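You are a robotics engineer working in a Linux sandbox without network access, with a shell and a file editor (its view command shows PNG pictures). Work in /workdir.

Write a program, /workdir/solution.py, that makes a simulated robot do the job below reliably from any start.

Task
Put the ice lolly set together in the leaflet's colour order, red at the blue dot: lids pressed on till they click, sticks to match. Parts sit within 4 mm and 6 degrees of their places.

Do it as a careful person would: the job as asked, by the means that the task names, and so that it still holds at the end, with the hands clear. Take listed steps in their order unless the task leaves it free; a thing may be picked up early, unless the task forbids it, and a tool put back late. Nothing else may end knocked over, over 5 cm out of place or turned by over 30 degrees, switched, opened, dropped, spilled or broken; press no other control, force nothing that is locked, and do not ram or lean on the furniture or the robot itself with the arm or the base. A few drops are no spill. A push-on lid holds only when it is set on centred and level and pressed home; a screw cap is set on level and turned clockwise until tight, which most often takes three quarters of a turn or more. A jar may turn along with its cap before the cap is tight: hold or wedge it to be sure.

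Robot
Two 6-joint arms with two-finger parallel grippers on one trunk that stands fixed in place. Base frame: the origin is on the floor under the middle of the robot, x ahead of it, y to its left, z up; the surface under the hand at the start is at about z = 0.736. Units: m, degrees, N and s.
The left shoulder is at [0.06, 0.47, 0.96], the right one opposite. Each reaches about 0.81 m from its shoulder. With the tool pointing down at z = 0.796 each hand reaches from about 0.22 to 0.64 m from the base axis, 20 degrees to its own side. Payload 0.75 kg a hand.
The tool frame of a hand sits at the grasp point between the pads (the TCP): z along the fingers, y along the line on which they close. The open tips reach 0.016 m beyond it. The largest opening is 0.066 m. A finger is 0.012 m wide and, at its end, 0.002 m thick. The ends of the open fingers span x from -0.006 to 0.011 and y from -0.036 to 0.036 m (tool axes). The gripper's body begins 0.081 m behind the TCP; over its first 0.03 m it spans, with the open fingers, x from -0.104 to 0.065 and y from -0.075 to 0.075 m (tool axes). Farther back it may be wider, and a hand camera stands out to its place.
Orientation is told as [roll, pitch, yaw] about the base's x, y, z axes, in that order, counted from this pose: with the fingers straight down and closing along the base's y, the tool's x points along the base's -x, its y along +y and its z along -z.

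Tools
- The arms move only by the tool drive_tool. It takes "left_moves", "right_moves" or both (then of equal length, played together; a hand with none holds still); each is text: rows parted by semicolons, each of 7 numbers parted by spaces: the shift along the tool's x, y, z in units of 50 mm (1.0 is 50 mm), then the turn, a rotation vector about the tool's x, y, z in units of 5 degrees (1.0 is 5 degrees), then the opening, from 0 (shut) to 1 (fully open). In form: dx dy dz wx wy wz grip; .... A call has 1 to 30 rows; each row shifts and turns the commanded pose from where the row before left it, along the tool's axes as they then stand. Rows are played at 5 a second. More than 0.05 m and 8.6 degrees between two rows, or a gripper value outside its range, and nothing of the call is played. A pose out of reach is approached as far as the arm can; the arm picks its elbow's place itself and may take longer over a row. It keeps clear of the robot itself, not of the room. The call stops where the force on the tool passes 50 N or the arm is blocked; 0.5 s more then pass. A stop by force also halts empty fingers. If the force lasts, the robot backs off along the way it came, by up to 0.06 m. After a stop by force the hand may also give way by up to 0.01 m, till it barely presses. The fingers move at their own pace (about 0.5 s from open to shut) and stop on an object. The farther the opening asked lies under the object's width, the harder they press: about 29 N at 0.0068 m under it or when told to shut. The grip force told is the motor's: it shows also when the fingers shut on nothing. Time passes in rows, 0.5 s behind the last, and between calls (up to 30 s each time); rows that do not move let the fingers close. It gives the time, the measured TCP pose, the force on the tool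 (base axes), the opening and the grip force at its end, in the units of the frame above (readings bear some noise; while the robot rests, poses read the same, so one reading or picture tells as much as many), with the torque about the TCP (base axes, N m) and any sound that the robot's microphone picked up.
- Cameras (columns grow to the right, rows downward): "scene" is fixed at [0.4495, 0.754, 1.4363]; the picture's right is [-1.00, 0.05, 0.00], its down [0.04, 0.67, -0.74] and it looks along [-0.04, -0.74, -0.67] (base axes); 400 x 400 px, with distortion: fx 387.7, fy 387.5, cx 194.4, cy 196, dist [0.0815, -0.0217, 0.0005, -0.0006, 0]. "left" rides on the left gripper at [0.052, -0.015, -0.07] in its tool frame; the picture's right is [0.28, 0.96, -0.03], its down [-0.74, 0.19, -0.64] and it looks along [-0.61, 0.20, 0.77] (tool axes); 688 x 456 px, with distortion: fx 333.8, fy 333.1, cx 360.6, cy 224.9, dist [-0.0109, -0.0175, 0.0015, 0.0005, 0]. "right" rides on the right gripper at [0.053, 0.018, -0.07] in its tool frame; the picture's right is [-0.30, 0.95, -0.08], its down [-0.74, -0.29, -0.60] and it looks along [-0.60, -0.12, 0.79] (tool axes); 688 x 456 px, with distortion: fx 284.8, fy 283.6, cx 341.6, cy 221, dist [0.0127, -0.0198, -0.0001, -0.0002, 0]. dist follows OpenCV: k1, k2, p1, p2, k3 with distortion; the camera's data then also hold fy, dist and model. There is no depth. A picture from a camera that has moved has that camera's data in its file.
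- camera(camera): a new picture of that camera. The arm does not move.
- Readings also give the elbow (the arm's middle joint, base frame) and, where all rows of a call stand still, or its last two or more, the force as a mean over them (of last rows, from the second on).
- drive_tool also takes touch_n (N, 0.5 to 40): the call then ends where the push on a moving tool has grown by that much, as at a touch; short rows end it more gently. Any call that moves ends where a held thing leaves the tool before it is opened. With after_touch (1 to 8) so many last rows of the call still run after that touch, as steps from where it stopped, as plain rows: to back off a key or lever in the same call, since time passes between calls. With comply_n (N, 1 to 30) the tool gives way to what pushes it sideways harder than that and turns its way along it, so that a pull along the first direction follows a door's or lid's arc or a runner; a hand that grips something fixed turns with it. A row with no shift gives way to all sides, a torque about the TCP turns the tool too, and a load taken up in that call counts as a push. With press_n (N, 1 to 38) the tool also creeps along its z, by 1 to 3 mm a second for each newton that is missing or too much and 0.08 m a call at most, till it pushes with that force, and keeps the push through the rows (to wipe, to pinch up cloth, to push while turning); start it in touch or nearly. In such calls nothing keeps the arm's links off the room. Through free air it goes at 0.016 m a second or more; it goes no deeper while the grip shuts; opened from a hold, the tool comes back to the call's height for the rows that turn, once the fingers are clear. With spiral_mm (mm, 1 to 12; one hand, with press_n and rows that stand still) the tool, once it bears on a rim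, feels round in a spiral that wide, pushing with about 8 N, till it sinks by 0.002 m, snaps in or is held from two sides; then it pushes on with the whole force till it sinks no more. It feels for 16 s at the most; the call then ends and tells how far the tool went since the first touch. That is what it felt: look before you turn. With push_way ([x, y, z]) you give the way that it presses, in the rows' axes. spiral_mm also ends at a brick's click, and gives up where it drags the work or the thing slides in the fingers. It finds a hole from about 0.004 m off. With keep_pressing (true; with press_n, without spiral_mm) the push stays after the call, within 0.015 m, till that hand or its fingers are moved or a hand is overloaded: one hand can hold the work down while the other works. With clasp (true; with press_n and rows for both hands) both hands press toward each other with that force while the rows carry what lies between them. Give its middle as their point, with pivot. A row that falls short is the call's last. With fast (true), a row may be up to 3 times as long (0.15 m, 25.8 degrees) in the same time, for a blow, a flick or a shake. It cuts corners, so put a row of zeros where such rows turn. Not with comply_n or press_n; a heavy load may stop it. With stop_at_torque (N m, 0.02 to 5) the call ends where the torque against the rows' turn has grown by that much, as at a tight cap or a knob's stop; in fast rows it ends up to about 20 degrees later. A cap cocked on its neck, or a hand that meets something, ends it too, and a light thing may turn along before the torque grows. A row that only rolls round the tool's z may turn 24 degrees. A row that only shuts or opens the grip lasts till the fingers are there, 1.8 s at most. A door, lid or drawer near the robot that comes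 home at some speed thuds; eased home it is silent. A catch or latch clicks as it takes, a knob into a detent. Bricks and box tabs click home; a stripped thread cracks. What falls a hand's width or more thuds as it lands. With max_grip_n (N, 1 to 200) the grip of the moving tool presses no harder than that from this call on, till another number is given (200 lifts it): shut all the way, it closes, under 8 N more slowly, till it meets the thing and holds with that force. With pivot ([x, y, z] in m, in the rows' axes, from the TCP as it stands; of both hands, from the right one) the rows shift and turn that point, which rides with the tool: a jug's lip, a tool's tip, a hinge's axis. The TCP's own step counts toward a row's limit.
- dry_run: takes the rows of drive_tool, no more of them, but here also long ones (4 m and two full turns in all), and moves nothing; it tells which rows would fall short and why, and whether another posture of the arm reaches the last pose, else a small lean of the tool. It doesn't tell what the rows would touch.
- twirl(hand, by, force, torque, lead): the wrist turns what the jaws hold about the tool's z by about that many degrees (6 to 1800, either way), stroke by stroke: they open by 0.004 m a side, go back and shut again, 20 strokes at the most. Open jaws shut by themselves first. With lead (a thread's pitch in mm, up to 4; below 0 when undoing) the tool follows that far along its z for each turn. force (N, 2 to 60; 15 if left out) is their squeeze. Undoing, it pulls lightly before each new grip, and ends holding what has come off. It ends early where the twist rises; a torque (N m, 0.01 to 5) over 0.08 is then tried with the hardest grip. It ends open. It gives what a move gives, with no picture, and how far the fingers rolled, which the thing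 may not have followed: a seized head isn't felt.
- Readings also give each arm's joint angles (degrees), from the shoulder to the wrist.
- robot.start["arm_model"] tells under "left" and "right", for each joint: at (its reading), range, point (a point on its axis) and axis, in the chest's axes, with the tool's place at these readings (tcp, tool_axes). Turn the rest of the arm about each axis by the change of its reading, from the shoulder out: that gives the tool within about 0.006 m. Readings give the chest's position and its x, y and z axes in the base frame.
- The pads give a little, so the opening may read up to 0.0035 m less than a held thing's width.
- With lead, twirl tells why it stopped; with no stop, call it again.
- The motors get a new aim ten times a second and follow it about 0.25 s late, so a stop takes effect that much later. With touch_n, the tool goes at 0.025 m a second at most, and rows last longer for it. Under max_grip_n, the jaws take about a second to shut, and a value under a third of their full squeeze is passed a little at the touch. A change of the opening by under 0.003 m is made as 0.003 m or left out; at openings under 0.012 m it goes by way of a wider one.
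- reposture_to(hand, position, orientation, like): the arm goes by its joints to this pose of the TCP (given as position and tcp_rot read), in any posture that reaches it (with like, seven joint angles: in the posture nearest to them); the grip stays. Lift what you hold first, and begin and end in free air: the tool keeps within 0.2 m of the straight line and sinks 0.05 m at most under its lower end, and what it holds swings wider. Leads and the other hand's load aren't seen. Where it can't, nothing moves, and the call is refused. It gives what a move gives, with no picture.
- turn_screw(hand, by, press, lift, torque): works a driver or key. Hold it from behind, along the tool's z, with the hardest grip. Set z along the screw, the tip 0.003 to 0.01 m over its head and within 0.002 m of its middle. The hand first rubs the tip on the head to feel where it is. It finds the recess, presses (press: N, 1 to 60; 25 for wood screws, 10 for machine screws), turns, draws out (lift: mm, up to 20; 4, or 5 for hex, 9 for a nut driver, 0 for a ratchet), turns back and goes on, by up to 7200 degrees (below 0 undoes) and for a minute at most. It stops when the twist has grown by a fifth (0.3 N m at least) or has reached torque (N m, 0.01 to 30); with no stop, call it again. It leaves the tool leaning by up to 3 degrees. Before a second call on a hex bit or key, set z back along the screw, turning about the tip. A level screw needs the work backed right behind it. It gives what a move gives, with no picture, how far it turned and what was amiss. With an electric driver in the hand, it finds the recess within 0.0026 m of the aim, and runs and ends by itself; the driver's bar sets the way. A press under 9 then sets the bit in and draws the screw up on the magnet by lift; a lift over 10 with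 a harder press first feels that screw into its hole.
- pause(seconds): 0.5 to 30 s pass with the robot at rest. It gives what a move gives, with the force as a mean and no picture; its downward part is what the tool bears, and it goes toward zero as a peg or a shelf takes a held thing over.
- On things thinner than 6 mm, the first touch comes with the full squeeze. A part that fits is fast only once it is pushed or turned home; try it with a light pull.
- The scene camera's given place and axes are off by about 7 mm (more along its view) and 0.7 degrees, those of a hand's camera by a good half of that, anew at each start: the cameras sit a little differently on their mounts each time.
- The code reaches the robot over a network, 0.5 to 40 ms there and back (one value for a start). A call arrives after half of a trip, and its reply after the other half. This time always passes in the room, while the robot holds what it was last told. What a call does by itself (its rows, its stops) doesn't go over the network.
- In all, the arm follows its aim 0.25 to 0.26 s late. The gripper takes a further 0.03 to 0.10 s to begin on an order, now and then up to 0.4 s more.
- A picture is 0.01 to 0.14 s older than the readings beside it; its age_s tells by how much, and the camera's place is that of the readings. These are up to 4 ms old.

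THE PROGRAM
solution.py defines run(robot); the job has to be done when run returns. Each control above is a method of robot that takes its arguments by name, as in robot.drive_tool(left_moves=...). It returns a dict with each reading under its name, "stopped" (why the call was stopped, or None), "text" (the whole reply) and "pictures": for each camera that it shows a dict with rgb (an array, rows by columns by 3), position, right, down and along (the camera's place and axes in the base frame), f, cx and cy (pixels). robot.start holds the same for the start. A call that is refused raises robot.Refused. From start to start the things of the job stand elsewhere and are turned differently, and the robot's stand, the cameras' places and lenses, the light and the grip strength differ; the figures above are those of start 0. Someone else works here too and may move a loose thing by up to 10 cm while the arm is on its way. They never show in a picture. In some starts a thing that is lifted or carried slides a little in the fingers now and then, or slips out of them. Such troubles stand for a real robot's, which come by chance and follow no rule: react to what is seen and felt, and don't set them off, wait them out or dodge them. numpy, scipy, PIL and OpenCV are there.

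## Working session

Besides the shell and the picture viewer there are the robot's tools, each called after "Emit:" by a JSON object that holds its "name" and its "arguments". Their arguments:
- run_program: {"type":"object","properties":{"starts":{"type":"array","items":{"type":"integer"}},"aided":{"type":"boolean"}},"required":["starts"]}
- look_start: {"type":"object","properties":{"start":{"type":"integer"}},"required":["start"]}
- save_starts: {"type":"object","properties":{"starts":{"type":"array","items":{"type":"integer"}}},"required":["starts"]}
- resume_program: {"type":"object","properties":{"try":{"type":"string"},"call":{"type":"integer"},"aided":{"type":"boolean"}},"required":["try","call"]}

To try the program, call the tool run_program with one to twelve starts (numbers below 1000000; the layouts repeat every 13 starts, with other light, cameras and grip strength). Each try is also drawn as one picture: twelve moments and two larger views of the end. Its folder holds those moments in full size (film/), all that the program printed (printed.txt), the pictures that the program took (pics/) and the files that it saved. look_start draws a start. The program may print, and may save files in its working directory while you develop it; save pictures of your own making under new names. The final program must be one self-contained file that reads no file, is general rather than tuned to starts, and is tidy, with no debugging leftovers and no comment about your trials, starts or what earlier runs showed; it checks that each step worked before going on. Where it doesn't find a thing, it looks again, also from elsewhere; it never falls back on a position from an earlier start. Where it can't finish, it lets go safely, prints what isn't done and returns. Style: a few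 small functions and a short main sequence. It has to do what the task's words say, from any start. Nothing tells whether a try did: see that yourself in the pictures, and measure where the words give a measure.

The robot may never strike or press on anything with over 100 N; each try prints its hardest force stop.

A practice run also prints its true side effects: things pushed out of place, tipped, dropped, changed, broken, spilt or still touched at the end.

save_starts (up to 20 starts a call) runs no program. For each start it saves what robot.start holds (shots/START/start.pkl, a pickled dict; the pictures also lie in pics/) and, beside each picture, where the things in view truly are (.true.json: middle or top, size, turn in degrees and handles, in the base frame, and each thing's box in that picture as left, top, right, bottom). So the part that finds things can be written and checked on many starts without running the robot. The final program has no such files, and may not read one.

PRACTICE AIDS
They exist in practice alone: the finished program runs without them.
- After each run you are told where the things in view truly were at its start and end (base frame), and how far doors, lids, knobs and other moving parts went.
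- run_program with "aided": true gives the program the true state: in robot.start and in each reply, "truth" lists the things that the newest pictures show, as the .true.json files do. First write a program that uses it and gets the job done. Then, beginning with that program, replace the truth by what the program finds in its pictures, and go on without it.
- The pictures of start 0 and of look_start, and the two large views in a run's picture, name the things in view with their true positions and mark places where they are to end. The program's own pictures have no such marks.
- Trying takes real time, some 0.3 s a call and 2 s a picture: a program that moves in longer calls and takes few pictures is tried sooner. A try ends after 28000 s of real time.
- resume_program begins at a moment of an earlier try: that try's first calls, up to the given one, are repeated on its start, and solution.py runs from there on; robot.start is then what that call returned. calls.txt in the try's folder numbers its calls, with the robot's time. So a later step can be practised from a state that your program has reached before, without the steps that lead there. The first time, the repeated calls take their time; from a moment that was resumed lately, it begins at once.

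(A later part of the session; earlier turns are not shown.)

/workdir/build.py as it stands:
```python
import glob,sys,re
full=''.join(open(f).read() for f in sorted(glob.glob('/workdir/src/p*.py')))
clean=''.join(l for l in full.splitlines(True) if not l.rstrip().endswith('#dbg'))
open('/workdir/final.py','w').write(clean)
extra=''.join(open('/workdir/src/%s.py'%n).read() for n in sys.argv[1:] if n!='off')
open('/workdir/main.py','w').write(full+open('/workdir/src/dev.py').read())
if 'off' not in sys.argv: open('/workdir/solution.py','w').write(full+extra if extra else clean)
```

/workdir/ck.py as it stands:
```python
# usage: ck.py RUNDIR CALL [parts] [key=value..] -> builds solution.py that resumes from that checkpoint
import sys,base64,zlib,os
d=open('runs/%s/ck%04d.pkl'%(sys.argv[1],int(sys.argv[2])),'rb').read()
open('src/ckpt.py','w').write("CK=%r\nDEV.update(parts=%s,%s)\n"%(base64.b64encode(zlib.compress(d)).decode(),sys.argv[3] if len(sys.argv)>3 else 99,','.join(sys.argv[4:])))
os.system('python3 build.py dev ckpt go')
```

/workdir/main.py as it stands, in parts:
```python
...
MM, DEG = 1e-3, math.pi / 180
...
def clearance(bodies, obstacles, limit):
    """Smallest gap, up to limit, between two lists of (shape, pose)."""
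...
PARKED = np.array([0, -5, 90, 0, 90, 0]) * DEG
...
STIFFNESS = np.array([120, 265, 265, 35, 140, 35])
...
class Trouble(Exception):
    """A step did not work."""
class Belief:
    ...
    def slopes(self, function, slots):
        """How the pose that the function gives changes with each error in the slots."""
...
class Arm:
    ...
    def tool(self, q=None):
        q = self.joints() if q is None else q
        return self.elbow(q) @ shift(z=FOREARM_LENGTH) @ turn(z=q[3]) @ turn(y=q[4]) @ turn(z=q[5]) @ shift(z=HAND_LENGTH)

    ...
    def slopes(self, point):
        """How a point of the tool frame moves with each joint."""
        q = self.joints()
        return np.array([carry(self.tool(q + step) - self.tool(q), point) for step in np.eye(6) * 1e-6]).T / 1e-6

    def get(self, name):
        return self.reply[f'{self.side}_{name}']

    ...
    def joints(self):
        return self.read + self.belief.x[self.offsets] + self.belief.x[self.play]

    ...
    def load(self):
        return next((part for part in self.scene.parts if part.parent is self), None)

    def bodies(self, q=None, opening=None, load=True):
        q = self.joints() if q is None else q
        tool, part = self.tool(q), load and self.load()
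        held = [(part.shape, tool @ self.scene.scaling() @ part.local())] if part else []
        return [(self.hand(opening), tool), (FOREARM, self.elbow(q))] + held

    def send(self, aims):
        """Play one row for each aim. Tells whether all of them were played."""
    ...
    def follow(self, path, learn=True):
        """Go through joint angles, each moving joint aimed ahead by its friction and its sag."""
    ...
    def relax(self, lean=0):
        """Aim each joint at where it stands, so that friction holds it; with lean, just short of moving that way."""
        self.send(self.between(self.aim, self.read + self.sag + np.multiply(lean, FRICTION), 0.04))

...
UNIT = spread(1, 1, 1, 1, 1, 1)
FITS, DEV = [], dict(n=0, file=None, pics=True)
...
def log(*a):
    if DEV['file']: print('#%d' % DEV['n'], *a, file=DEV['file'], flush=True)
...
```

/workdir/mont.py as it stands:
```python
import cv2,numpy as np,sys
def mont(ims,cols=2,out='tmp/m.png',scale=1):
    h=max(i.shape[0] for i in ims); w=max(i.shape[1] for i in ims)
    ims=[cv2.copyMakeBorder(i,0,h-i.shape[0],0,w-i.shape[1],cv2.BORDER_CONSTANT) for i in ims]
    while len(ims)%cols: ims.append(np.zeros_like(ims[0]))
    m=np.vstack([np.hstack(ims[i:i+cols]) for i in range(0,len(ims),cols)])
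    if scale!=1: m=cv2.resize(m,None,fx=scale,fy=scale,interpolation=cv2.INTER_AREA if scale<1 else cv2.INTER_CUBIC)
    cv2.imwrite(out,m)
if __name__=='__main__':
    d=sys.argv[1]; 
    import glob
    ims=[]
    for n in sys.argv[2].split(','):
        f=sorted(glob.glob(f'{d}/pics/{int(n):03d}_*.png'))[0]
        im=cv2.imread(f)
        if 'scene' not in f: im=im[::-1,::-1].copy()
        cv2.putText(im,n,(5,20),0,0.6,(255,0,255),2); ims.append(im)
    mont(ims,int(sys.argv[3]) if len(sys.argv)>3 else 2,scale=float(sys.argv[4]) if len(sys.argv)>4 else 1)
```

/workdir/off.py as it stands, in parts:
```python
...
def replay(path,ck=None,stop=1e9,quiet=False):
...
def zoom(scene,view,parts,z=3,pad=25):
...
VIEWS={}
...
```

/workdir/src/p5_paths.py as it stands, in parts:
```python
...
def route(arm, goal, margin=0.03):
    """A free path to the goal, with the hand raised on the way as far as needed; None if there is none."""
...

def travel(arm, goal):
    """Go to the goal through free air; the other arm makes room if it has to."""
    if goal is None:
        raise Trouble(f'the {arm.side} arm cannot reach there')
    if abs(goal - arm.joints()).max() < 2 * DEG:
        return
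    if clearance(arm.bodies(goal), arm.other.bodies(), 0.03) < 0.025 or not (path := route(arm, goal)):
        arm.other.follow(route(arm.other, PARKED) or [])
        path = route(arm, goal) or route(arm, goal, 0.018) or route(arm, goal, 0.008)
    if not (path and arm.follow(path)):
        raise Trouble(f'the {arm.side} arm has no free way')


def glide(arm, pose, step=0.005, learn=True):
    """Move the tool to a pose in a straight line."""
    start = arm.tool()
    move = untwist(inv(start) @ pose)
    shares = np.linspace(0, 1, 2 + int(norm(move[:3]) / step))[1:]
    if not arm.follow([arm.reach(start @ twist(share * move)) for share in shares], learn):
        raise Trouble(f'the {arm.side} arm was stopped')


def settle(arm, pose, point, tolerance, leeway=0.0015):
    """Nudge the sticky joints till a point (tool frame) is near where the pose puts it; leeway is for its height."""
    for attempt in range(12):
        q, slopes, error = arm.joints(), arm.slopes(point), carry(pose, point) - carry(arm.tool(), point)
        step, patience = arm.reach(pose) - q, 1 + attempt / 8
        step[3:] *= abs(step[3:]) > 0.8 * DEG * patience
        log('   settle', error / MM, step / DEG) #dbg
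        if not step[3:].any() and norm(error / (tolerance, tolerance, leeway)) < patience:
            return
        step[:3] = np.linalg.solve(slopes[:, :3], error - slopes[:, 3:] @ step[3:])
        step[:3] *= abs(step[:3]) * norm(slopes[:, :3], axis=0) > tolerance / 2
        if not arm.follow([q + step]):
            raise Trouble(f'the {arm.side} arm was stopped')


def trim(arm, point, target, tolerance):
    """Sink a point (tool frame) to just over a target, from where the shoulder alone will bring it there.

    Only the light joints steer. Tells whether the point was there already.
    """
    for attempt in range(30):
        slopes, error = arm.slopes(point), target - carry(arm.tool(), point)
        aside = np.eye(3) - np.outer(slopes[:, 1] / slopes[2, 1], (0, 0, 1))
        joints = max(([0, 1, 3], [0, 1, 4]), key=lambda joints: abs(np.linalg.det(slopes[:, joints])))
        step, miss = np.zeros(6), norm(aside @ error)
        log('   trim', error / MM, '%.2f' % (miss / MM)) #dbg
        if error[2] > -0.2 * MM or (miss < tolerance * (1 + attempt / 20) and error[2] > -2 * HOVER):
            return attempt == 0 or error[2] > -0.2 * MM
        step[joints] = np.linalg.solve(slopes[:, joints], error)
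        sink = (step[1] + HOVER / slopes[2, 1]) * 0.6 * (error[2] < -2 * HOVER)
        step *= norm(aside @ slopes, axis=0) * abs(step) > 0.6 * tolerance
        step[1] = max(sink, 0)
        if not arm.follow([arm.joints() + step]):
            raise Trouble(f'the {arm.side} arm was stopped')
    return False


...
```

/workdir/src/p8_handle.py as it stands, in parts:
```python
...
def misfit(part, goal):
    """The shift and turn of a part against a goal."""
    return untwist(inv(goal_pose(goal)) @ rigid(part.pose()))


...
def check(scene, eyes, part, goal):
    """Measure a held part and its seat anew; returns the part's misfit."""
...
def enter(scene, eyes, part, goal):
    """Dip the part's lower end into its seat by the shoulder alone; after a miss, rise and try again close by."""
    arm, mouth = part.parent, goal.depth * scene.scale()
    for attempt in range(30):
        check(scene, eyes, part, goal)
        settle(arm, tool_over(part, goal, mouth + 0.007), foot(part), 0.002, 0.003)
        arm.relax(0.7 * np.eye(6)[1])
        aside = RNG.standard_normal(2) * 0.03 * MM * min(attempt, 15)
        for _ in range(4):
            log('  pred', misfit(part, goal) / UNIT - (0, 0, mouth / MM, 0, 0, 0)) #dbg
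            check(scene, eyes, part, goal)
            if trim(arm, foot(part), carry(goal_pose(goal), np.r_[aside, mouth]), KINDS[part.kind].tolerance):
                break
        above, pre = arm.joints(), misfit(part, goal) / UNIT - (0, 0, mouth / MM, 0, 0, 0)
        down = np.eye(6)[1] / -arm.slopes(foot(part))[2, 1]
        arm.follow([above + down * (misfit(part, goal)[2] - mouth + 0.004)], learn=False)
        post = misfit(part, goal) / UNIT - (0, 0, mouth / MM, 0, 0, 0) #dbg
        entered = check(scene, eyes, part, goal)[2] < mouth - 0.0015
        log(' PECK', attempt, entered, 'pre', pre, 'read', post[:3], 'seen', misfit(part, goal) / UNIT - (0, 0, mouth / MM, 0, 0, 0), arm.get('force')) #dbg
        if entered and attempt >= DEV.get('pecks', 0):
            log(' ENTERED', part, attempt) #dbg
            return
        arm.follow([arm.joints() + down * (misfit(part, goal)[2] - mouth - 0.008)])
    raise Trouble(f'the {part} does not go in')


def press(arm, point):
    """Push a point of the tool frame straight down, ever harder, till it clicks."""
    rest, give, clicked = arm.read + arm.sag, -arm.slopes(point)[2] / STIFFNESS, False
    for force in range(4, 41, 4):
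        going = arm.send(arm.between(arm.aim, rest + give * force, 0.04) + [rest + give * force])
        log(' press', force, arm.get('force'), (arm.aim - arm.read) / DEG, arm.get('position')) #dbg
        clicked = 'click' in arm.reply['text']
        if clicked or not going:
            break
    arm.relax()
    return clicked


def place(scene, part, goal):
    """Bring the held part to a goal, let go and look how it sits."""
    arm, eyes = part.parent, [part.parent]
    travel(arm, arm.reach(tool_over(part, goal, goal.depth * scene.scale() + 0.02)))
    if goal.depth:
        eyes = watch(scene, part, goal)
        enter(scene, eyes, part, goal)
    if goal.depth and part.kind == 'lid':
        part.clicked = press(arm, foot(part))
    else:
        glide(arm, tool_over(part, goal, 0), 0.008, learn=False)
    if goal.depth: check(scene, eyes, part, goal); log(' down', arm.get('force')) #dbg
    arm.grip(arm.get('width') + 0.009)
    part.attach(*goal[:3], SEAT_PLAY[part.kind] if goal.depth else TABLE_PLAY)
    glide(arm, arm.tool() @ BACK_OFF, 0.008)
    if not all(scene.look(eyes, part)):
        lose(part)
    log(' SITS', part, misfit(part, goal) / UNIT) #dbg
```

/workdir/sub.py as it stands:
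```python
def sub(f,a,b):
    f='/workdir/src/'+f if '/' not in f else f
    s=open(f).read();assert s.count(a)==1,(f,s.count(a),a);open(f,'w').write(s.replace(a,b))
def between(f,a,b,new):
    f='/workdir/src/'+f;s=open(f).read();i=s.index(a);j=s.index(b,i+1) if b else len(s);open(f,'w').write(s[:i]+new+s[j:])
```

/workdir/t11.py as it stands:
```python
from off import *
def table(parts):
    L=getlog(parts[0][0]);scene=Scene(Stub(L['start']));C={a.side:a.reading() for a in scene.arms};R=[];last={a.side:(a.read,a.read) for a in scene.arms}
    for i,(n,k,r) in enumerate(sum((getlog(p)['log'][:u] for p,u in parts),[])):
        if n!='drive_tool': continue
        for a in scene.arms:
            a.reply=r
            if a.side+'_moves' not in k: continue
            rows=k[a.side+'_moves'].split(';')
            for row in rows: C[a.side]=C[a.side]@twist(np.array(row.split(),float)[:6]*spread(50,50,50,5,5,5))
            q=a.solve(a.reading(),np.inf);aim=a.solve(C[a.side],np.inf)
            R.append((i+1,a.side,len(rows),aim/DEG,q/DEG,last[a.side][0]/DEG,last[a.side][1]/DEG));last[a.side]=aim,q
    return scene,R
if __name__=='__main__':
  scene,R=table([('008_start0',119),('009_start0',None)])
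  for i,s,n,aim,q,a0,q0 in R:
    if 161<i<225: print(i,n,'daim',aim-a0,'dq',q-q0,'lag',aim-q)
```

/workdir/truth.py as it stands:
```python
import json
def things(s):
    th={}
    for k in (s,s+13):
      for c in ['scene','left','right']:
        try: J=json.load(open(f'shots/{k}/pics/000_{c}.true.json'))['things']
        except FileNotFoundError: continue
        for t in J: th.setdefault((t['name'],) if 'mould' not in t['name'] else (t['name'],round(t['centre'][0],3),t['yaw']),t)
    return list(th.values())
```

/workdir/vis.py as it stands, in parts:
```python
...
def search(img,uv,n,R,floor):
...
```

```bash
cd /workdir && grep -v '^ \|trim\|settle\|pic \|misfit\|pred' runs/014_start0/log.txt | cut -c1-220; grep -v '^ ' runs/014_start0/log.txt | tail -12 | cut -c1-200
```

```text
#383 CHECKPOINT cpu 0 None None
#383 MOVE red lid rs+52 white mould
#392  at grasp [ 1.35  0.33 -0.41  0.17  0.30 -0.50]
#393  width 0.0354 0.03598730163671863
#395  in hand [ 0.73 -0.09 -0.60  0.65 -0.19  0.09]
#398  observer at 0.22, cos -0.35
#410  PECK 0 True pre [ 0.72  1.92 -0.03  0.21  0.99  0.73] read [ 0.35  1.87 -3.83] seen [-0.52  0.94 -4.40  1.43  0.89  0.14] [-1.9, -2.8, 1.7]
#413   nudged white mould
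#444  PECK 1 False pre [ 0.34 -0.52  2.21  0.72 -0.02  0.14] read [ 0.56 -1.88  0.76] seen [ 0.48 -1.68  0.86  0.52 -0.21 -0.04] [-3.3, -5.4, 3.0]
#458  PECK 2 True pre [-0.63  0.45 -0.63  0.52  0.79 -0.51] read [-0.43  0.95 -3.13] seen [-0.59  1.31 -3.63  0.99  0.99 -0.55] [-3.7, -5.7, 1.9]
#473  PECK 3 False pre [ 0.43 -0.11  1.36 -0.42  0.69  0.73] read [ 0.82 -2.09  0.58] seen [ 0.74 -1.73  0.51 -1.01  0.33  0.13] [0.9, 1.3, 3.4]
#489  PECK 4 True pre [-0.41  0.38 -0.52  1.12  0.53 -0.34] read [-0.64  0.70 -3.37] seen [-0.95  1.14 -4.02  1.26  0.43 -0.28] [-1.6, -1.6, 2.5]
#513  PECK 5 False pre [ 0.51 -0.33  1.23  0.36  0.06 -0.41] read [ 0.85 -1.53  0.38] seen [ 0.93 -1.38  0.52  0.19 -0.19 -0.62] [-3.5, -4.6, 4.2]
#534  PECK 6 True pre [ 0.19  0.40  0.38  0.39  0.48 -0.72] read [-0.47  1.16 -4.07] seen [-0.36  1.22 -4.18  0.71  0.93 -0.57] [-3.6, -5.7, 1.4]
#552  PECK 7 True pre [ 0.14 -0.50  2.15  0.20 -0.18  0.16] read [-0.83 -0.12 -3.08] seen [-0.93  0.00 -3.27  0.91  0.33 -0.21] [-3.0, -5.8, 1.0]
#568  PECK 8 False pre [ 0.25 -0.43 -0.78  0.48  0.22 -0.75] read [ 0.65 -1.88 -0.23] seen [ 0.67 -1.60  0.36 -0.05 -0.31 -0.66] [-3.9, -3.7, 3.5]
#589  PECK 9 True pre [ 0.43  0.74 -0.13  0.32 -0.07 -0.74] read [-0.63  2.10 -1.38] seen [-1.07  1.09 -2.52  1.36  0.38 -0.56] [-4.2, -5.1, 1.8]
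#589  ENTERED red lid 9
#590  press 4 [5.6, 9.0, 3.7] [-0.05 -0.41  1.02 -0.37  0.30  0.21] [0.3346, 0.1706, 0.8472]
#591  press 8 [1.2, 4.6, 8.2] [-0.09  0.15  1.38 -0.81  0.36  0.30] [0.3344, 0.1704, 0.8464]
#592  press 12 [4.5, 7.9, 10.8] [-0.12  0.85  1.53 -1.30  0.50  0.29] [0.3342, 0.1699, 0.8459]
#593  press 16 [6.0, 10.7, 13.3] [-0.17  1.64  1.62 -1.76  0.65  0.29] [0.3339, 0.1694, 0.846]
#594   TEXT ['heard: snap']
#594  press 20 [3.4, 6.8, 15.4] [-0.22  2.21  2.11 -1.83  0.55  0.24] [0.3337, 0.169, 0.8454]
#595  press 24 [3.9, 9.0, 21.3] [-0.23  2.80  2.46 -2.39  0.62  0.17] [0.3337, 0.1689, 0.8452]
#596  press 28 [0.8, 5.6, 28.5] [-0.31  3.55  2.53 -2.94  1.04 -0.08] [0.3337, 0.1689, 0.8451]
#597  press 32 [4.5, 9.4, 29.8] [-0.33  4.08  3.07 -3.44  0.96 -0.18] [0.3336, 0.169, 0.8451]
#598  press 36 [-0.1, 3.7, 37.4] [-0.42  4.70  3.55 -3.40  0.99 -0.81] [0.3335, 0.1689, 0.845]
#599  press 40 [4.4, 10.9, 38.3] [-0.43  5.31  3.85 -4.14  1.11 -0.73] [0.3335, 0.1689, 0.8449]
#602   nudged white stand
#602   nudged red lid
#602  down [-2.6, -5.4, 0.6]
#606  SITS red lid [ 0.27 -1.25  2.90  0.18 -0.49 -0.35]
#606 CHECKPOINT cpu 18 [62.89 85.00] [204.47 138.00]
#606 MOVE yellow lid rs+20 white mould
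#613  at grasp [ 0.99  0.36  1.09 -0.24 -0.17  0.14]
#614  width 0.0354 0.036051227380603054
#616  in hand [ 0.92 -0.38  0.71 -0.52 -0.35 -0.05]
#618  observer at 0.28, cos -0.06
#639  PECK 0 False pre [-0.48  1.19 -0.99  0.52  0.28 -0.82] read [-1.35  0.68 -0.35] seen [-0.96  0.67 -1.18  0.48  0.24 -0.56] [-3.5, -5.1, 0.3]
#653  PECK 1 True pre [-0.72  1.30 -3.93  0.12  0.26 -0.09] read [-0.97  1.68 -3.45] seen [-0.92  1.66 -3.99  0.20  0.38  0.03] [-2.7, -5.4, -1.6]
#680  PECK 2 True pre [-0.47  0.31 -1.13  0.05 -0.03  0.16] read [-1.09  1.42 -3.55] seen [-0.87  1.60 -4.16  0.31  0.30  0.44] [-2.8, -5.0, 2.9]
#692  PECK 3 True pre [-0.10  1.54 -1.16  0.41  0.13  0.81] read [ 1.04  0.08 -2.17] seen [ 2.02  0.22 -2.04  0.05 -0.15  0.64] [0.3, 1.0, 1.3]
#707  PECK 4 False pre [-0.83 -0.46 -0.85  0.35 -0.40 -0.43] read [ 0.53  0.22 -0.55] seen [ 0.58  0.26 -1.09  0.38 -0.27 -0.22] [-3.1, -4.1, 0.0]
#722  PECK 5 True pre [ 0.01  1.37 -2.53  0.46  0.14  0.84] read [-0.28  1.88 -3.34] seen [-0.12  1.84 -3.84  0.71  0.35  0.72] [-0.1, -1.9, 1.9]
#740  PECK 6 True pre [ 0.12 -0.16  0.79  0.50  0.19  0.27] read [-0.28  0.43 -4.64] seen [ 0.10  0.23 -4.83  0.50  0.10  0.37] [-2.5, -2.8, 1.6]
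#759  PECK 7 False pre [-1.28  0.80 -2.36  0.35 -0.05  0.03] read [-1.13  0.82 -0.11] seen [-0.73  1.08 -0.90  0.35 -0.05  0.17] [-3.7, -6.1, -0.4]
#776   nudged yellow lid
#776  PECK 8 True pre [ 0.14  1.22 -0.37  0.40 -0.36 -0.53] read [-0.25  1.75  0.14] seen [-0.49  1.96 -2.85  0.50  3.60 -0.08] [-3.9, -6.4, -1.0]
#776  ENTERED yellow lid 8
#777  press 4 [5.9, 10.3, 5.8] [-0.13 -0.57  1.62 -0.31  0.08 -0.06] [0.3494, 0.0953, 0.8497]
#778  press 8 [4.8, 10.5, 10.4] [-0.15  0.19  1.49 -0.66  0.44 -0.04] [0.3493, 0.095, 0.8496]
#779  press 12 [5.7, 11.0, 11.6] [-0.20  0.84  1.58 -0.88  0.66  0.06] [0.3492, 0.0948, 0.8494]
#780  press 16 [-0.6, 1.8, 14.4] [-0.28  1.24  2.14 -0.87  0.43 -0.11] [0.3492, 0.0943, 0.8487]
#781  press 20 [-0.7, -0.6, 17.3] [-0.37  1.70  2.52 -0.95  0.55 -0.03] [0.3493, 0.0944, 0.8479]
#782   TEXT ['heard: snap']
#782  press 24 [5.9, 12.4, 23.1] [-0.44  2.13  2.94 -1.10  0.71  0.09] [0.3495, 0.0948, 0.8472]
#783  press 28 [6.7, 11.4, 28.5] [-0.46  2.80  2.98 -1.44  1.00  0.08] [0.3495, 0.0947, 0.8471]
#784  press 32 [3.1, 8.1, 31.6] [-0.46  3.38  3.21 -1.84  1.11  0.10] [0.3495, 0.0946, 0.847]
#785  press 36 [1.2, 6.7, 34.7] [-0.48  4.04  3.30 -2.20  1.34  0.19] [0.3494, 0.0945, 0.847]
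#786  press 40 [0.0, 3.6, 38.5] [-0.59  4.58  3.64 -2.20  1.33  0.01] [0.3492, 0.0943, 0.8468]
#789   nudged white stand
#789   nudged yellow lid
#789  down [3.7, 5.5, 3.6]
#793  SITS yellow lid [ 0.02 -0.20  0.23 -1.05  1.30  0.24]
#793 CHECKPOINT cpu 34 [113.31 154.00] [381.82 256.00]
#793 MOVE blue lid rs+28 white mould
#802  at grasp [-0.30 -0.57  0.01 -0.03  0.08 -0.12]
#803  width 0.0354 0.03606596419900103
#805  in hand [-1.51 -0.35 -1.12 -0.28 -0.02 -0.01]
#809  observer at 0.28, cos 0.11
#811   nudged blue lid
#813   TEXT ['stopped in row 9 (right hand): the force on the tool passed its limit at 76 N (the readings are from after the stop); the commanded pose is now the measured one']
#813 Traceback (most recent call last):
<run_path>.Trouble: the right arm was stopped

#805  in hand [-1.51 -0.35 -1.12 -0.28 -0.02 -0.01]
#809  observer at 0.28, cos 0.11
#811   nudged blue lid
#811   pic 810 r stand:- stand:- mould:- mould:- lid:0.69/49/235 lid:0.95/0/237
#811   pic 811 l stand:0.86/2/214 stand:0.86/2/220 mould:0.84/3/164 mould:0.86/0/163 lid:- lid:-
#811  misfit [-409.73   91.03  237.36   20.51   15.09 -103.51] True
#811    settle [ -17.68  419.56 -229.98] [ 43.98  38.37  -5.50  30.14 -36.92 -78.18]
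#812    settle [233.16 165.90 -36.27] [ -9.25  41.69 -51.78   0.00  -0.00  -0.00]
#813   TEXT ['stopped in row 9 (right hand): the force on the tool passed its limit at 76 N (the readings are from after the stop); the commanded pose is now the measured one']
#813 Traceback (most recent call last):
<run_path>.Trouble: the right arm was stopped
```

View /workdir/runs/014_start0/film.png

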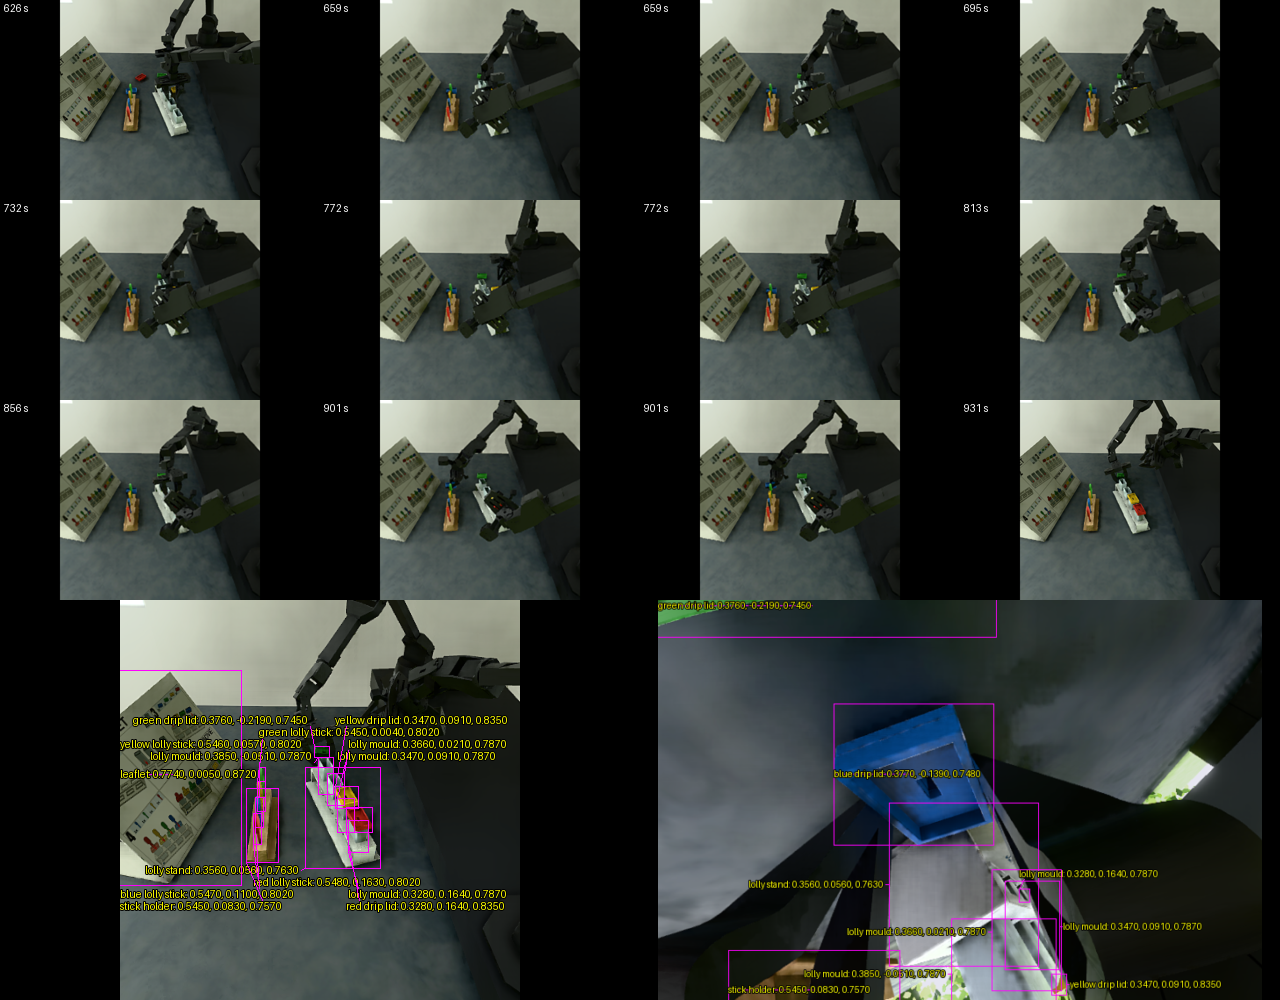

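```bash
cd /workdir && awk '{n=substr($1,2)+0} n>=414 && n<=473' runs/014_start0/log.txt | grep -v 'pic ' | cut -c1-90; cat > t12.py <<'E'
from t11 import *
scene,R=table([('008_start0',119),('009_start0',344-119),('012_start0',383-344),('014_start0',None)])
for i,s,n,aim,q,a0,q0 in R:
    if 598<i<606 or 785<i<793 or i in(589,590,776,777): print(i,n,'dq',q-q0,'lag',aim-q,scene.arms[1].tool(q*DEG)[:3,3]/MM)
E
python3 t12.py
```

```text
#414    settle [ 1.21 -0.02  5.23] [ 0.17 -1.01  0.85 -0.00 -0.00 -0.00]
#415    settle [-0.36 -0.03  2.05] [ 0.26 -0.75  0.90 -0.00 -0.00 -0.00]
#416   pred [-1.19  0.71  1.72  1.22 -0.07  0.05]
#418  misfit [-1.39  0.98  1.60  1.29 -0.21  0.09] True
#418    trim [ 0.65  1.51 -1.64] 1.94
#419    trim [-2.62 -0.61 -3.06] 2.32
#420    trim [-1.20  0.16 -2.15] 1.10
#421    trim [ 0.05 -0.36 -2.31] 0.28
#421   pred [ 0.27 -0.04  2.32  1.19 -0.26 -0.63]
#423  misfit [ 0.10  0.26  1.95  1.17 -0.25 -0.44] True
#423    trim [ 0.30 -0.11 -1.95] 0.53
#424    trim [ 0.56 -0.49 -2.34] 0.80
#425    trim [-0.87 -2.00 -5.12] 1.29
#426    trim [ 0.92 -0.35 -3.86] 1.32
#427    trim [ 0.15 -0.85 -5.53] 0.69
#428    trim [-1.13 -1.00 -3.88] 0.85
#429    trim [ 0.38  0.06 -3.07] 0.87
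#430    trim [-1.49 -0.47 -2.04] 1.29
#431    trim [-0.18  0.65 -1.20] 0.84
#432    trim [-1.29 -1.35 -6.27] 0.80
#433    trim [ 0.33 -1.70 -6.45] 1.20
#434    trim [ 0.82 -0.76 -4.30] 1.24
#435    trim [ 0.26 -1.23 -4.64] 0.88
#436    trim [ 0.15  0.15 -2.47] 0.66
#436   pred [-0.20  0.17  2.47  0.91 -0.18 -0.03]
#438  misfit [-0.60  1.02  1.48  1.09  0.08  0.26] True
#438    trim [ 0.88  0.75 -1.50] 1.42
#439    trim [-0.39 -0.41 -2.64] 0.13
#439   pred [ 0.21 -0.48  2.65  0.75 -0.34 -0.04]
#441  misfit [ 0.34 -0.52  2.20  0.72 -0.02  0.14] True
#441    trim [-0.41 -0.53 -2.20] 0.26
#444  misfit [ 0.48 -1.68  0.85  0.52 -0.21 -0.04] True
#444  PECK 1 False pre [ 0.34 -0.52  2.21  0.72 -0.02  0.14] read [ 0.56 -1.88  0.76] seen
#447  misfit [-0.80 -0.43  3.45  0.31  0.12  0.12] True
#447    settle [-0.58  0.73  3.54] [ 0.14 -0.51  0.40 -0.00 -0.00  0.00]
#448    settle [-2.28 -0.34 -1.73] [ 0.16 -0.02  0.23 -0.00  0.00 -0.00]
#449    settle [0.62 3.42 5.52] [ 0.16  0.02 -0.90 -0.00 -0.00 -0.00]
#450    settle [-0.47  1.55  1.29] [ 0.11  0.03 -0.18  0.00 -0.00 -0.00]
#451   pred [-1.20 -0.87  5.89  0.27  0.24 -0.35]
#453  misfit [-0.88 -0.89  5.80  0.27  0.43 -0.39] True
#453    trim [-1.12  0.58 -5.81] 1.56
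#454    trim [-1.68 -0.71 -1.65] 1.59
#455    trim [0.30 0.72 0.62] 0.66
#458  misfit [-0.59  1.31 -3.64  0.99  0.99 -0.55] False
#458  PECK 2 True pre [-0.63  0.45 -0.63  0.52  0.79 -0.51] read [-0.43  0.95 -3.13] seen 
#461  misfit [-0.36  1.09  1.48  0.45  0.64  0.00] True
#461    settle [1.02 0.66 5.49] [-0.08 -0.60  0.47  0.00 -0.00 -0.00]
#462    settle [0.85 0.26 2.83] [-0.08 -0.43  0.59  0.00 -0.00 -0.92]
#463    settle [ 0.62 -0.52  0.22] [-0.10 -0.16  0.39  0.00 -0.00  0.00]
#464   pred [ 0.64  0.87  7.32 -0.61  0.29  0.82]
#466  misfit [ 0.51  1.18  7.94 -0.72  0.41  0.97] True
#466    trim [ 1.15 -0.29 -7.96] 2.10
#467    trim [ 0.96  0.37 -4.45] 1.74
#468    trim [-0.23 -0.62 -1.96] 0.31
#468   pred [ 0.56 -0.30  1.97 -0.49  0.68  0.66]
#470  misfit [ 0.43 -0.11  1.35 -0.42  0.69  0.73] True
#470    trim [-0.06 -0.44 -1.36] 0.24
#473  misfit [ 0.74 -1.73  0.50 -1.01  0.33  0.13] True
#473  PECK 3 False pre [ 0.43 -0.11  1.36 -0.42  0.69  0.73] read [ 0.82 -2.09  0.58] seen
590 2 dq [-0.00  0.02  0.27  0.18 -0.28 -0.60] lag [-0.05 -0.42  1.03 -0.37  0.30  0.21] [334.60 170.60 847.20]
599 2 dq [ 0.01 -0.01  0.04  0.01 -0.05 -0.08] lag [-0.43  5.31  3.86 -4.14  1.11 -0.73] [333.50 168.90 844.90]
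600 3 dq [ 0.07 -0.21 -0.08 -0.39  0.18  0.48] lag [-0.12 -0.78  1.03  0.92 -0.23 -0.86] [333.00 169.10 847.20]
603 3 dq [ 0.01 -0.03 -0.02 -0.13  0.15  0.12] lag [-0.14 -0.75  1.05  1.05 -0.37 -0.99] [332.60 168.90 847.30]
604 6 dq [-2.52 -8.86 12.75  3.48  0.05 -5.90] lag [-0.09 -1.88  0.49  0.13  0.10  0.04] [337.60 132.70 870.10]
777 2 dq [-0.01 -0.12  0.48  0.14  0.06 -0.06] lag [-0.13 -0.57  1.62 -0.31  0.08 -0.06] [349.40  95.30 849.70]
786 2 dq [ 0.11  0.00 -0.04 -0.39  0.08  0.17] lag [-0.59  4.58  3.64 -2.20  1.33  0.01] [349.20  94.30 846.80]
787 3 dq [ 0.04 -1.39  2.51  0.01 -0.58 -0.54] lag [-0.18  0.15 -0.71  0.22  0.65  0.41] [346.20  89.90 847.40]
790 3 dq [ 0.01 -0.02  0.03 -0.00 -0.01  0.01] lag [-0.19  0.18 -0.74  0.22  0.66  0.40] [346.10  89.90 847.50]
791 6 dq [-1.24 -5.35  3.37  0.05  3.92 -0.53] lag [-0.18 -2.05  1.09  0.01 -0.25 -0.06] [347.20  69.50 882.30]
```

```bash
cd /workdir
cat > e1.py <<'E'
from sub import *
between('p5_paths.py','def travel(','def glide(','''def travel(arm, goal):
    """Go to the goal through free air; the other arm makes room if it has to and holds nothing."""
    if goal is None:
        raise Trouble(f'the {arm.side} arm cannot reach there')
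    if abs(goal - arm.joints()).max() < 2 * DEG:
        return
    path = clearance(arm.bodies(goal), arm.other.bodies(), 0.03) > 0.025 and route(arm, goal)
    if not path and not arm.other.load():
        arm.other.follow(route(arm.other, PARKED) or [])
    if not path and clearance(arm.bodies(goal), arm.other.bodies(), 0.03) > 0.015:
        path = route(arm, goal) or route(arm, goal, 0.018) or route(arm, goal, 0.008)
    if not (path and arm.follow(path)):
        raise Trouble(f'the {arm.side} arm has no free way')


def nudge(arm, step, learn=True):
    """Turn the joints by a little."""
    if len(arm.between(arm.joints(), arm.joints() + step)) > 2 or not arm.follow([arm.joints() + step], learn):
        raise Trouble(f'the {arm.side} arm is not where it should be')


''')
sub('p5_paths.py','''        if not arm.follow([q + step]):
            raise Trouble(f'the {arm.side} arm was stopped')
''','''        nudge(arm, step)
''')
sub('p5_paths.py','''        if not arm.follow([arm.joints() + step]):
            raise Trouble(f'the {arm.side} arm was stopped')
''','''        nudge(arm, step)
''')
between('p8_handle.py','def press(','def place(','''def press(arm, point):
    """Push a point of the tool frame straight down, ever harder till it clicks, and ease off to a light push."""
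    rest, give, clicked = arm.read + arm.sag, -arm.slopes(point)[2] / STIFFNESS, False
    for force in range(5, 45, 5):
        going = arm.send(arm.between(arm.aim, rest + give * force) + [rest + give * force])
        log(' press', force, arm.get('force'), (arm.aim - arm.read) / DEG, arm.get('position')) #dbg
        clicked = bool(re.search('snap|click', arm.reply['text']))
        if clicked or not going:
            break
    arm.send(arm.between(arm.aim, rest + give * 6))
    return clicked


''')
sub('p8_handle.py',"    if goal.depth: check(scene, eyes, part, goal); log(' down', arm.get('force')) #dbg\n","    log(' down', misfit(part, goal) / UNIT, arm.get('force'), arm.get('position')) #dbg\n")
sub('p8_handle.py',"attempt >= DEV.get('pecks', 0)","attempt >= DEV.get('pecks', 0) * (part.kind == 'stick')")
E
python3 e1.py; python3 ck.py 012_start0 383 8 pecks=7
cat > lg.sh <<'E'
# lg.sh RUN [from [to [pattern to hide]]]
awk -v a=${2:-0} -v b=${3:-999999} '{if(substr($1,1,1)=="#")n=substr($1,2)+0} n>=a && n<=b' runs/$1/log.txt | grep -v "${4:-^ \|trim\|settle\|pic \|misfit\|pred\|press\|at grasp\|width}" | cut -c1-200
E
```

```text
(no output)
```

Emit:
{"name": "resume_program", "arguments": {"try": "012_start0", "call": 383}}

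```text
start 0: the program ran to its end; ended at 1270 s after 841 calls; force stops 0; side effects: wj lolly stick yellow is still touched; picture: runs/015_start0/film.png
truly, at the start (base frame, m): lolly stand middle [0.361, 0.069, 0.763], turned -76.0 degrees; lolly mould middle [0.496, 0.402, 0.782], turned -5.0 degrees; red lolly stick middle [0.548, 0.163, 0.802], turned -91.0 degrees; lolly mould middle [0.576, 0.262, 0.782], turned 148.0 degrees; yellow lolly stick middle [0.546, 0.057, 0.802], turned -91.0 degrees; lolly mould middle [0.395, 0.359, 0.782], turned -9.0 degrees; green lolly stick middle [0.545, 0.004, 0.802], turned -91.0 degrees; lolly mould middle [0.481, 0.313, 0.782], turned 172.0 degrees; blue lolly stick middle [0.547, 0.11, 0.802], turned -91.0 degrees; red drip lid middle [0.505, -0.21, 0.745], turned 46.0 degrees; yellow drip lid middle [0.301, -0.084, 0.745], turned -168.0 degrees; green drip lid middle [0.376, -0.219, 0.745], turned -9.0 degrees; blue drip lid middle [0.556, -0.083, 0.745], turned 3.0 degrees; stick holder middle [0.545, 0.083, 0.757], turned -91.0 degrees
truly, at the end (base frame, m): lolly stand middle [0.358, 0.069, 0.763], turned -77.0 degrees; lolly mould middle [0.35, 0.105, 0.787], turned -77.0 degrees; red lolly stick middle [0.547, 0.165, 0.802], turned -91.0 degrees; lolly mould middle [0.383, -0.039, 0.787], turned 103.0 degrees; yellow lolly stick middle [0.351, 0.105, 0.9], turned 115.0 degrees; lolly mould middle [0.332, 0.178, 0.787], turned -77.0 degrees; green lolly stick middle [0.366, 0.034, 0.824], turned -76.0 degrees; lolly mould middle [0.366, 0.033, 0.787], turned 103.0 degrees; blue lolly stick middle [0.384, -0.039, 0.824], turned -76.0 degrees; red drip lid middle [0.332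, 0.178, 0.835], turned 105.0 degrees; yellow drip lid middle [0.35, 0.105, 0.835], turned 104.0 degrees; green drip lid middle [0.366, 0.033, 0.835], turned 104.0 degrees; blue drip lid middle [0.383, -0.039, 0.835], turned 104.0 degrees; stick holder middle [0.544, 0.086, 0.757], turned -91.0 degrees; leaflet middle [0.774, 0.005, 0.872], turned -105.0 degrees
CRASH (arm, step)
    ~~~~~^^^^^^^^^^^
  File "solution.py", line 772, in nudge
    raise Trouble(f'the {arm.side} arm is not where it should be')
<run_path>.Trouble: the left arm is not where it should be
```

```bash
cd /workdir && sh lg.sh 015_start0
```

```text
#383 CHECKPOINT cpu 0 None None
#383 MOVE red lid rs+52 white mould
#394  in hand [-0.23 -0.17  0.60  0.10 -0.38  0.54]
#397  observer at 0.22, cos -0.34
#409  PECK 0 True pre [-0.36  2.41 -3.70  0.80  0.89  0.95] read [-0.78  2.31 -3.62] seen [-0.77  2.74 -3.65  1.03  0.93  0.97] [-3.4, -4.6, 2.8]
#409  ENTERED red lid 0
#413   TEXT ['heard: snap']
#414  down [-0.38  1.70  1.63 -0.19  1.29  1.20] [2.9, 3.3, 5.5] [0.335, 0.174, 0.8456]
#418  SITS red lid [-0.13  0.86  1.04  0.80  0.32  1.31]
#418 CHECKPOINT cpu 4 [ 7.15 11.00] [53.18 24.00]
#418 MOVE yellow lid le+12 white mould
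#432  in hand [ 0.50 -0.05  0.37  0.33 -0.24 -0.20]
#434  observer at 0.28, cos -0.11
#451   nudged yellow lid
#454  PECK 0 True pre [ 1.08 -2.06 -1.10 -2.26  0.36  0.63] read [ 0.30 -2.38 -2.14] seen [-0.18 -2.34 -2.16 -2.32  0.82  0.63] [-0.4, 0.6, 1.4]
#454  ENTERED yellow lid 0
#460   TEXT ['heard: snap']
#461  down [-0.28 -1.29  1.80 -2.30  0.73  0.36] [5.9, -5.2, 1.8] [0.355, 0.1053, 0.8423]
#465  SITS yellow lid [-0.72 -0.50  1.38 -0.04  0.68  0.99]
#465 CHECKPOINT cpu 9 [17.78 26.00] [117.34  56.00]
#465 MOVE blue lid rs+28 white mould
#475  in hand [-0.08 -0.26 -0.61 -0.63 -0.10  0.24]
#479  observer at 0.28, cos 0.05
#481   nudged white mould
#485   nudged white mould
#494  PECK 0 True pre [ 0.29 -0.41  2.46 -1.09  2.16 -0.67] read [-0.29  1.25 -3.34] seen [-0.53  0.89 -3.57 -0.52  2.39 -0.46] [-0.3, 0.0, 1.2]
#494  ENTERED blue lid 0
#499   TEXT ['heard: snap']
#500  down [-2.38  2.42  0.16 -0.68  3.12 -0.06] [1.8, 2.4, 3.7] [0.3858, -0.0421, 0.8468]
#504  SITS blue lid [-0.17  0.36 -0.00 -0.16 -0.19  0.13]
#504 CHECKPOINT cpu 14 [27.14 39.00] [189.88  82.00]
#504 MOVE green lid rs+4 white mould
#516  in hand [-0.20 -0.15 -0.57 -0.52 -0.04 -0.37]
#519  observer at 0.27, cos -0.03
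#539  PECK 0 True pre [0.32 0.36 0.11 0.19 0.90 0.54] read [-1.27  1.93 -2.65] seen [-1.31  1.87 -2.51  0.70  1.29  0.58] [-4.1, -6.1, -0.3]
#539  ENTERED green lid 0
#544   TEXT ['heard: snap']
#545  down [-2.80  2.05  0.51  0.42  1.80  0.70] [-1.4, -1.4, 1.7] [0.3672, 0.0318, 0.8462]
#549  SITS green lid [-0.39  0.47  0.38 -0.38  0.29  0.61]
#549 CHECKPOINT cpu 18 [36.85 52.00] [261.22 114.00]
#549 MOVE green stick le+44 green lid
#556   nudged wood holder
#560  in hand [ 0.24 -0.29  1.66 -0.26 -0.48 -0.07]
#563  observer at 0.20, cos 0.08
#575  PECK 0 True pre [ 0.29 -0.33 -0.33 -0.48 -0.92 -1.02] read [-0.24 -0.50 -3.77] seen [ 0.38 -0.11 -4.52 -0.44 -1.05 -1.09] [-0.2, 1.0, 1.3]
#589  PECK 1 True pre [ 1.42  0.30 -0.01 -0.37 -0.64 -0.32] read [ 1.16 -0.05 -1.40] seen [ 0.98  0.53 -2.12 -0.69 -0.86 -0.17] [-0.9, 0.4, 1.2]
#606  PECK 2 True pre [-0.52 -0.34 -0.22 -0.49 -0.23  0.08] read [-0.39 -0.84 -2.47] seen [-1.48 -1.14 -3.45 -0.71 -1.82  0.53] [-0.7, 3.2, 0.7]
#624  PECK 3 True pre [ 0.42  0.17 -0.61 -0.79 -0.70  0.04] read [-1.61 -0.71 -4.68] seen [-0.83 -0.53 -4.23 -0.63 -0.43 -0.21] [0.2, 1.4, 1.2]
#663   nudged green lid
#663  PECK 4 True pre [-0.23 -0.29  1.93 -0.28 -0.03 -0.63] read [ 0.86 -0.44 -4.56] seen [-0.66 -0.59 -6.00  0.26 -2.35 -0.46] [0.1, 0.9, 1.7]
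#666   nudged green lid
#684  PECK 5 True pre [ 0.06 -0.06  0.05 -0.47 -0.72  0.01] read [-0.31  0.24 -5.65] seen [-0.50 -0.58 -6.89  0.52 -1.92  0.32] [-1.0, 2.8, -0.1]
#709  PECK 6 False pre [-0.74 -1.48  0.06  0.48 -0.26  0.22] read [-0.76 -1.31  0.15] seen [-1.07 -1.63  0.15  0.49 -0.09  0.48] [-0.1, 1.0, 1.7]
#736  PECK 7 True pre [-0.86 -1.10 -0.18 -0.65 -0.73 -0.21] read [-0.42 -0.98 -4.81] seen [-2.07 -1.69 -5.32 -0.36 -2.42  0.17] [-0.5, 0.5, 1.5]
#736  ENTERED green stick 7
#737  down [-0.94 -1.17  1.48 -0.56  0.14 -0.11] [1.3, -2.8, 4.5] [0.3576, 0.0208, 0.8801]
#741  SITS green stick [ 0.03  0.56 -1.12 -0.11  0.26  3.22]
#741 CHECKPOINT cpu 36 [100.33 127.00] [417.47 231.00]
#741 MOVE blue stick ls+20 blue lid
#758  in hand [ 1.13 -0.27  1.49 -0.63 -0.84 -0.15]
#762  observer at 0.27, cos 0.02
#790  PECK 0 True pre [-0.52 -0.30 -0.20 -0.26 -0.38 -0.28] read [ 1.52  0.87 -4.19] seen [ 0.19  0.56 -4.49  0.16 -1.18 -0.29] [-3.1, 4.3, -1.0]
#809  PECK 1 False pre [-1.77 -1.61  0.16 -0.57 -0.14  0.00] read [-1.54 -1.31 -1.00] seen [-1.43 -1.27 -0.67 -0.61 -0.27 -0.03] [0.4, -0.5, 1.9]
#828  PECK 2 True pre [-0.26  0.05 -0.09 -0.43 -0.35 -0.13] read [ 1.32  1.46 -1.82] seen [ 0.11  0.55 -3.04 -0.04 -1.81 -0.51] [-2.7, 5.1, 0.0]
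#842  PECK 3 True pre [ 1.24  0.70 -1.13 -0.56 -0.28  0.49] read [ 0.95  0.58 -3.87] seen [ 0.12  0.47 -4.60 -0.65 -0.68 -0.18] [-1.6, 3.2, -0.6]
#864  PECK 4 True pre [ 0.09 -0.29  0.21 -0.56 -0.17 -0.69] read [ 0.23 -0.02 -2.62] seen [-0.02 -0.20 -2.68 -0.76 -0.21 -0.71] [0.5, 0.3, 2.3]
#876   nudged blue stick
#876  PECK 5 True pre [ 1.85  2.28 -0.09 -0.18 -1.05 -0.84] read [ 2.27  2.31 -5.75] seen [-4.72 -1.21 -4.25 -0.73  5.01 -0.33] [-2.7, 6.5, -0.7]
#879   nudged blue stick
#885   nudged blue stick
#894  PECK 6 False pre [ 0.26 -0.26 -0.46  0.09 -1.81 -0.55] read [ 0.29 -0.16 -0.45] seen [-0.27 -0.29 -0.95  0.52 -2.30 -0.50] [-1.9, 2.5, 3.1]
#919  PECK 7 False pre [ 0.74 -0.79 -0.58 -0.39 -1.22 -0.25] read [ 1.48 -0.43 -0.83] seen [ 1.39 -0.42 -0.91 -0.38 -1.58 -0.19] [-3.8, 5.1, -0.3]
#942  PECK 8 False pre [-0.09 -0.85  0.67  0.05 -0.47  0.31] read [-1.35 -0.42  0.25] seen [-1.31 -0.54  0.31  0.08 -0.25  0.24] [1.9, -2.1, 1.3]
#962  PECK 9 True pre [ 1.24 -0.16  0.05  0.22 -0.69  0.23] read [-1.07 -0.50 -1.29] seen [-0.21 -0.81 -1.51  0.10 -0.57  0.08] [0.2, -0.7, 0.5]
#962  ENTERED blue stick 9
#963  down [-1.34 -1.13  1.79 -0.15  0.14  0.06] [0.5, -1.6, 2.8] [0.3814, -0.0434, 0.877]
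#967  SITS blue stick [-0.17 -0.17 -0.86  0.32  0.37 -0.36]
#967 CHECKPOINT cpu 57 [161.07 208.00] [600.06 376.00]
#967 MOVE yellow stick le-28 yellow lid
#979  in hand [ 0.73  0.08 -0.29 -0.15  0.36 -0.15]
#983  observer at 0.21, cos 0.53
#998   nudged yellow stick
#1012  PECK 0 True pre [ 0.62  0.40  1.98 -0.01  0.81 -0.18] read [-0.15  0.18 -5.90] seen [-0.53 -0.36 -5.76 -0.52  1.19 -0.20] [-3.6, 2.1, 0.7]
#1028  PECK 1 True pre [-0.22  0.89 -0.65  0.12  0.09  0.42] read [ 1.12  1.10 -3.13] seen [ 0.56  0.18 -3.07  0.82 -0.04  0.72] [-1.0, 0.7, 1.2]
#1048  PECK 2 True pre [ 0.65  0.48  0.20 -0.26 -0.01 -0.10] read [-0.31 -0.03 -1.54] seen [-0.69 -0.05 -1.62 -0.44  0.57  0.01] [-0.4, 0.1, 0.7]
#1068  PECK 3 True pre [ 0.33 -0.08  1.50 -0.31  0.24 -0.04] read [-1.61 -1.62 -2.80] seen [-0.56 -0.96 -2.88 -1.10  1.44  0.05] [-0.2, 0.3, 1.7]
#1084  PECK 4 True pre [-0.70 -0.24  0.02 -0.94  0.81  0.42] read [-1.02 -0.30 -5.81] seen [-0.15 -0.39 -6.30 -1.03  2.06  0.32] [-2.8, 3.5, 0.1]
#1099  PECK 5 True pre [ 0.19  0.07  0.12 -0.43  0.65  0.32] read [-1.09 -0.80 -3.39] seen [-0.33 -0.93 -3.72 -0.89  1.82  0.14] [-0.4, -0.5, 1.1]
#1132  PECK 6 True pre [-0.02  0.67  0.14 -0.72  0.54  0.54] read [ 0.97  1.27 -2.96] seen [ 0.64  0.00 -3.05  0.05  0.47  0.64] [0.5, 0.0, 2.1]
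#1157   nudged yellow stick
#1165   nudged yellow stick
#1169  PECK 7 False pre [ 0.54 -0.07  0.36 -0.37  0.32 -6.17] read [ 0.36 -0.58  0.17] seen [ 0.02 -0.92  0.04 -1.39  0.41 -4.64] [2.5, -0.3, 3.4]
#1172   nudged yellow stick
#1181   nudged yellow stick
#1188   nudged yellow stick
#1199   nudged yellow stick
#1199  PECK 8 False pre [-1.11 -0.04  0.13 -5.63 -0.70 -1.39] read [-0.35  0.36  0.04] seen [-0.61  1.19  0.40 -1.83 -0.86 -3.32] [-4.4, 4.1, 5.6]
#1202   nudged yellow stick
#1217   nudged yellow stick
#1221  PECK 9 False pre [-1.42 -1.04  0.16 -1.63  0.81 -4.33] read [-0.80 -1.00 -0.80] seen [-1.09 -3.86 -0.75 -2.27  0.91 -5.54] [-1.8, 1.6, 3.2]
#1224   nudged yellow stick
#1224 Traceback (most recent call last):
<run_path>.Trouble: the left arm is not where it should be
```

```bash
cd /workdir && sh lg.sh 015_start0 1140 1175 'trim\|settle\|pred' | cut -c1-170; cat > t13.py <<'E'
from off import *
scene,F=replay('015_start0',967,int(sys.argv[1]),True)
p=F['place']['part'];ims=[]
for n in sorted(VIEWS)[-2:]:
    v=VIEWS[n];ims.append(zoom(scene,v,[p,p.goal.parent],4,30));print(n,ims[-1].shape)
mont(ims,2)
E
python3 t13.py 1157
```

```text
#1150   pic 1149 l stand:0.96/0/283 stand:0.96/0/283 mould:- mould:- lid:1.00/0/103 lid:1.00/1/105 stick:0.94/0/42 stick:0.93/0/43
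#1150   pic 1150 r stand:- stand:- mould:- mould:- lid:0.98/0/228 lid:0.98/32/228 stick:0.94/0/135 stick:0.99/11/134
#1150  misfit [ 0.68 -0.56  0.64 -0.54 -0.11  0.70] True
#1157   nudged yellow stick
#1157   pic 1156 l stand:0.96/0/286 stand:0.96/0/287 mould:- mould:- lid:1.00/0/107 lid:1.00/0/106 stick:0.94/0/43 stick:-
#1157   pic 1157 r stand:- stand:- mould:- mould:- lid:0.97/0/228 lid:0.97/0/228 stick:0.89/1/135 stick:0.99/2/128
#1157  misfit [-1.33  3.76  0.74 -0.79  0.30 -5.88] True
#1165   nudged yellow stick
#1165   pic 1164 l stand:0.98/0/271 stand:0.98/0/271 mould:- mould:- lid:0.93/0/101 lid:0.97/0/144 stick:- stick:-
#1165   pic 1165 r stand:- stand:- mould:- mould:- lid:0.99/0/229 lid:0.99/1/229 stick:0.85/21/137 stick:0.96/0/127
#1165  misfit [ 1.46  0.51  0.25 -0.28  0.14 -6.07] True
#1169   pic 1168 l stand:0.98/0/270 stand:0.98/0/270 mould:- mould:- lid:0.90/2/102 lid:0.90/1/101 stick:- stick:-
#1169   pic 1169 r stand:- stand:- mould:- mould:- lid:0.98/0/228 lid:0.98/25/228 stick:0.98/0/126 stick:0.98/0/127
#1169  misfit [ 0.02 -0.92  0.03 -1.39  0.41 -4.64] True
#1169  PECK 7 False pre [ 0.54 -0.07  0.36 -0.37  0.32 -6.17] read [ 0.36 -0.58  0.17] seen [ 0.02 -0.92  0.04 -1.39  0.41 -4.64] [2.5, -0.3, 3.4]
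#1172   nudged yellow stick
#1172   pic 1171 l stand:0.99/0/270 stand:0.98/0/271 mould:- mould:- lid:0.84/1/109 lid:0.84/0/107 stick:0.81/54/37 stick:-
#1172   pic 1172 r stand:- stand:- mould:- mould:- lid:0.98/0/237 lid:0.98/1/237 stick:0.91/1/138 stick:0.91/0/138
#1172  misfit [ 1.59  2.64  9.02 -0.18 -0.32 -8.15] True
ENDED Trouble('the yellow stick is not where it was')Traceback (most recent call last):
  File "/workdir/t13.py", line 3, in <module>
    p=F['place']['part'];ims=[]
      ~^^^^^^^^^
KeyError: 'place'
```

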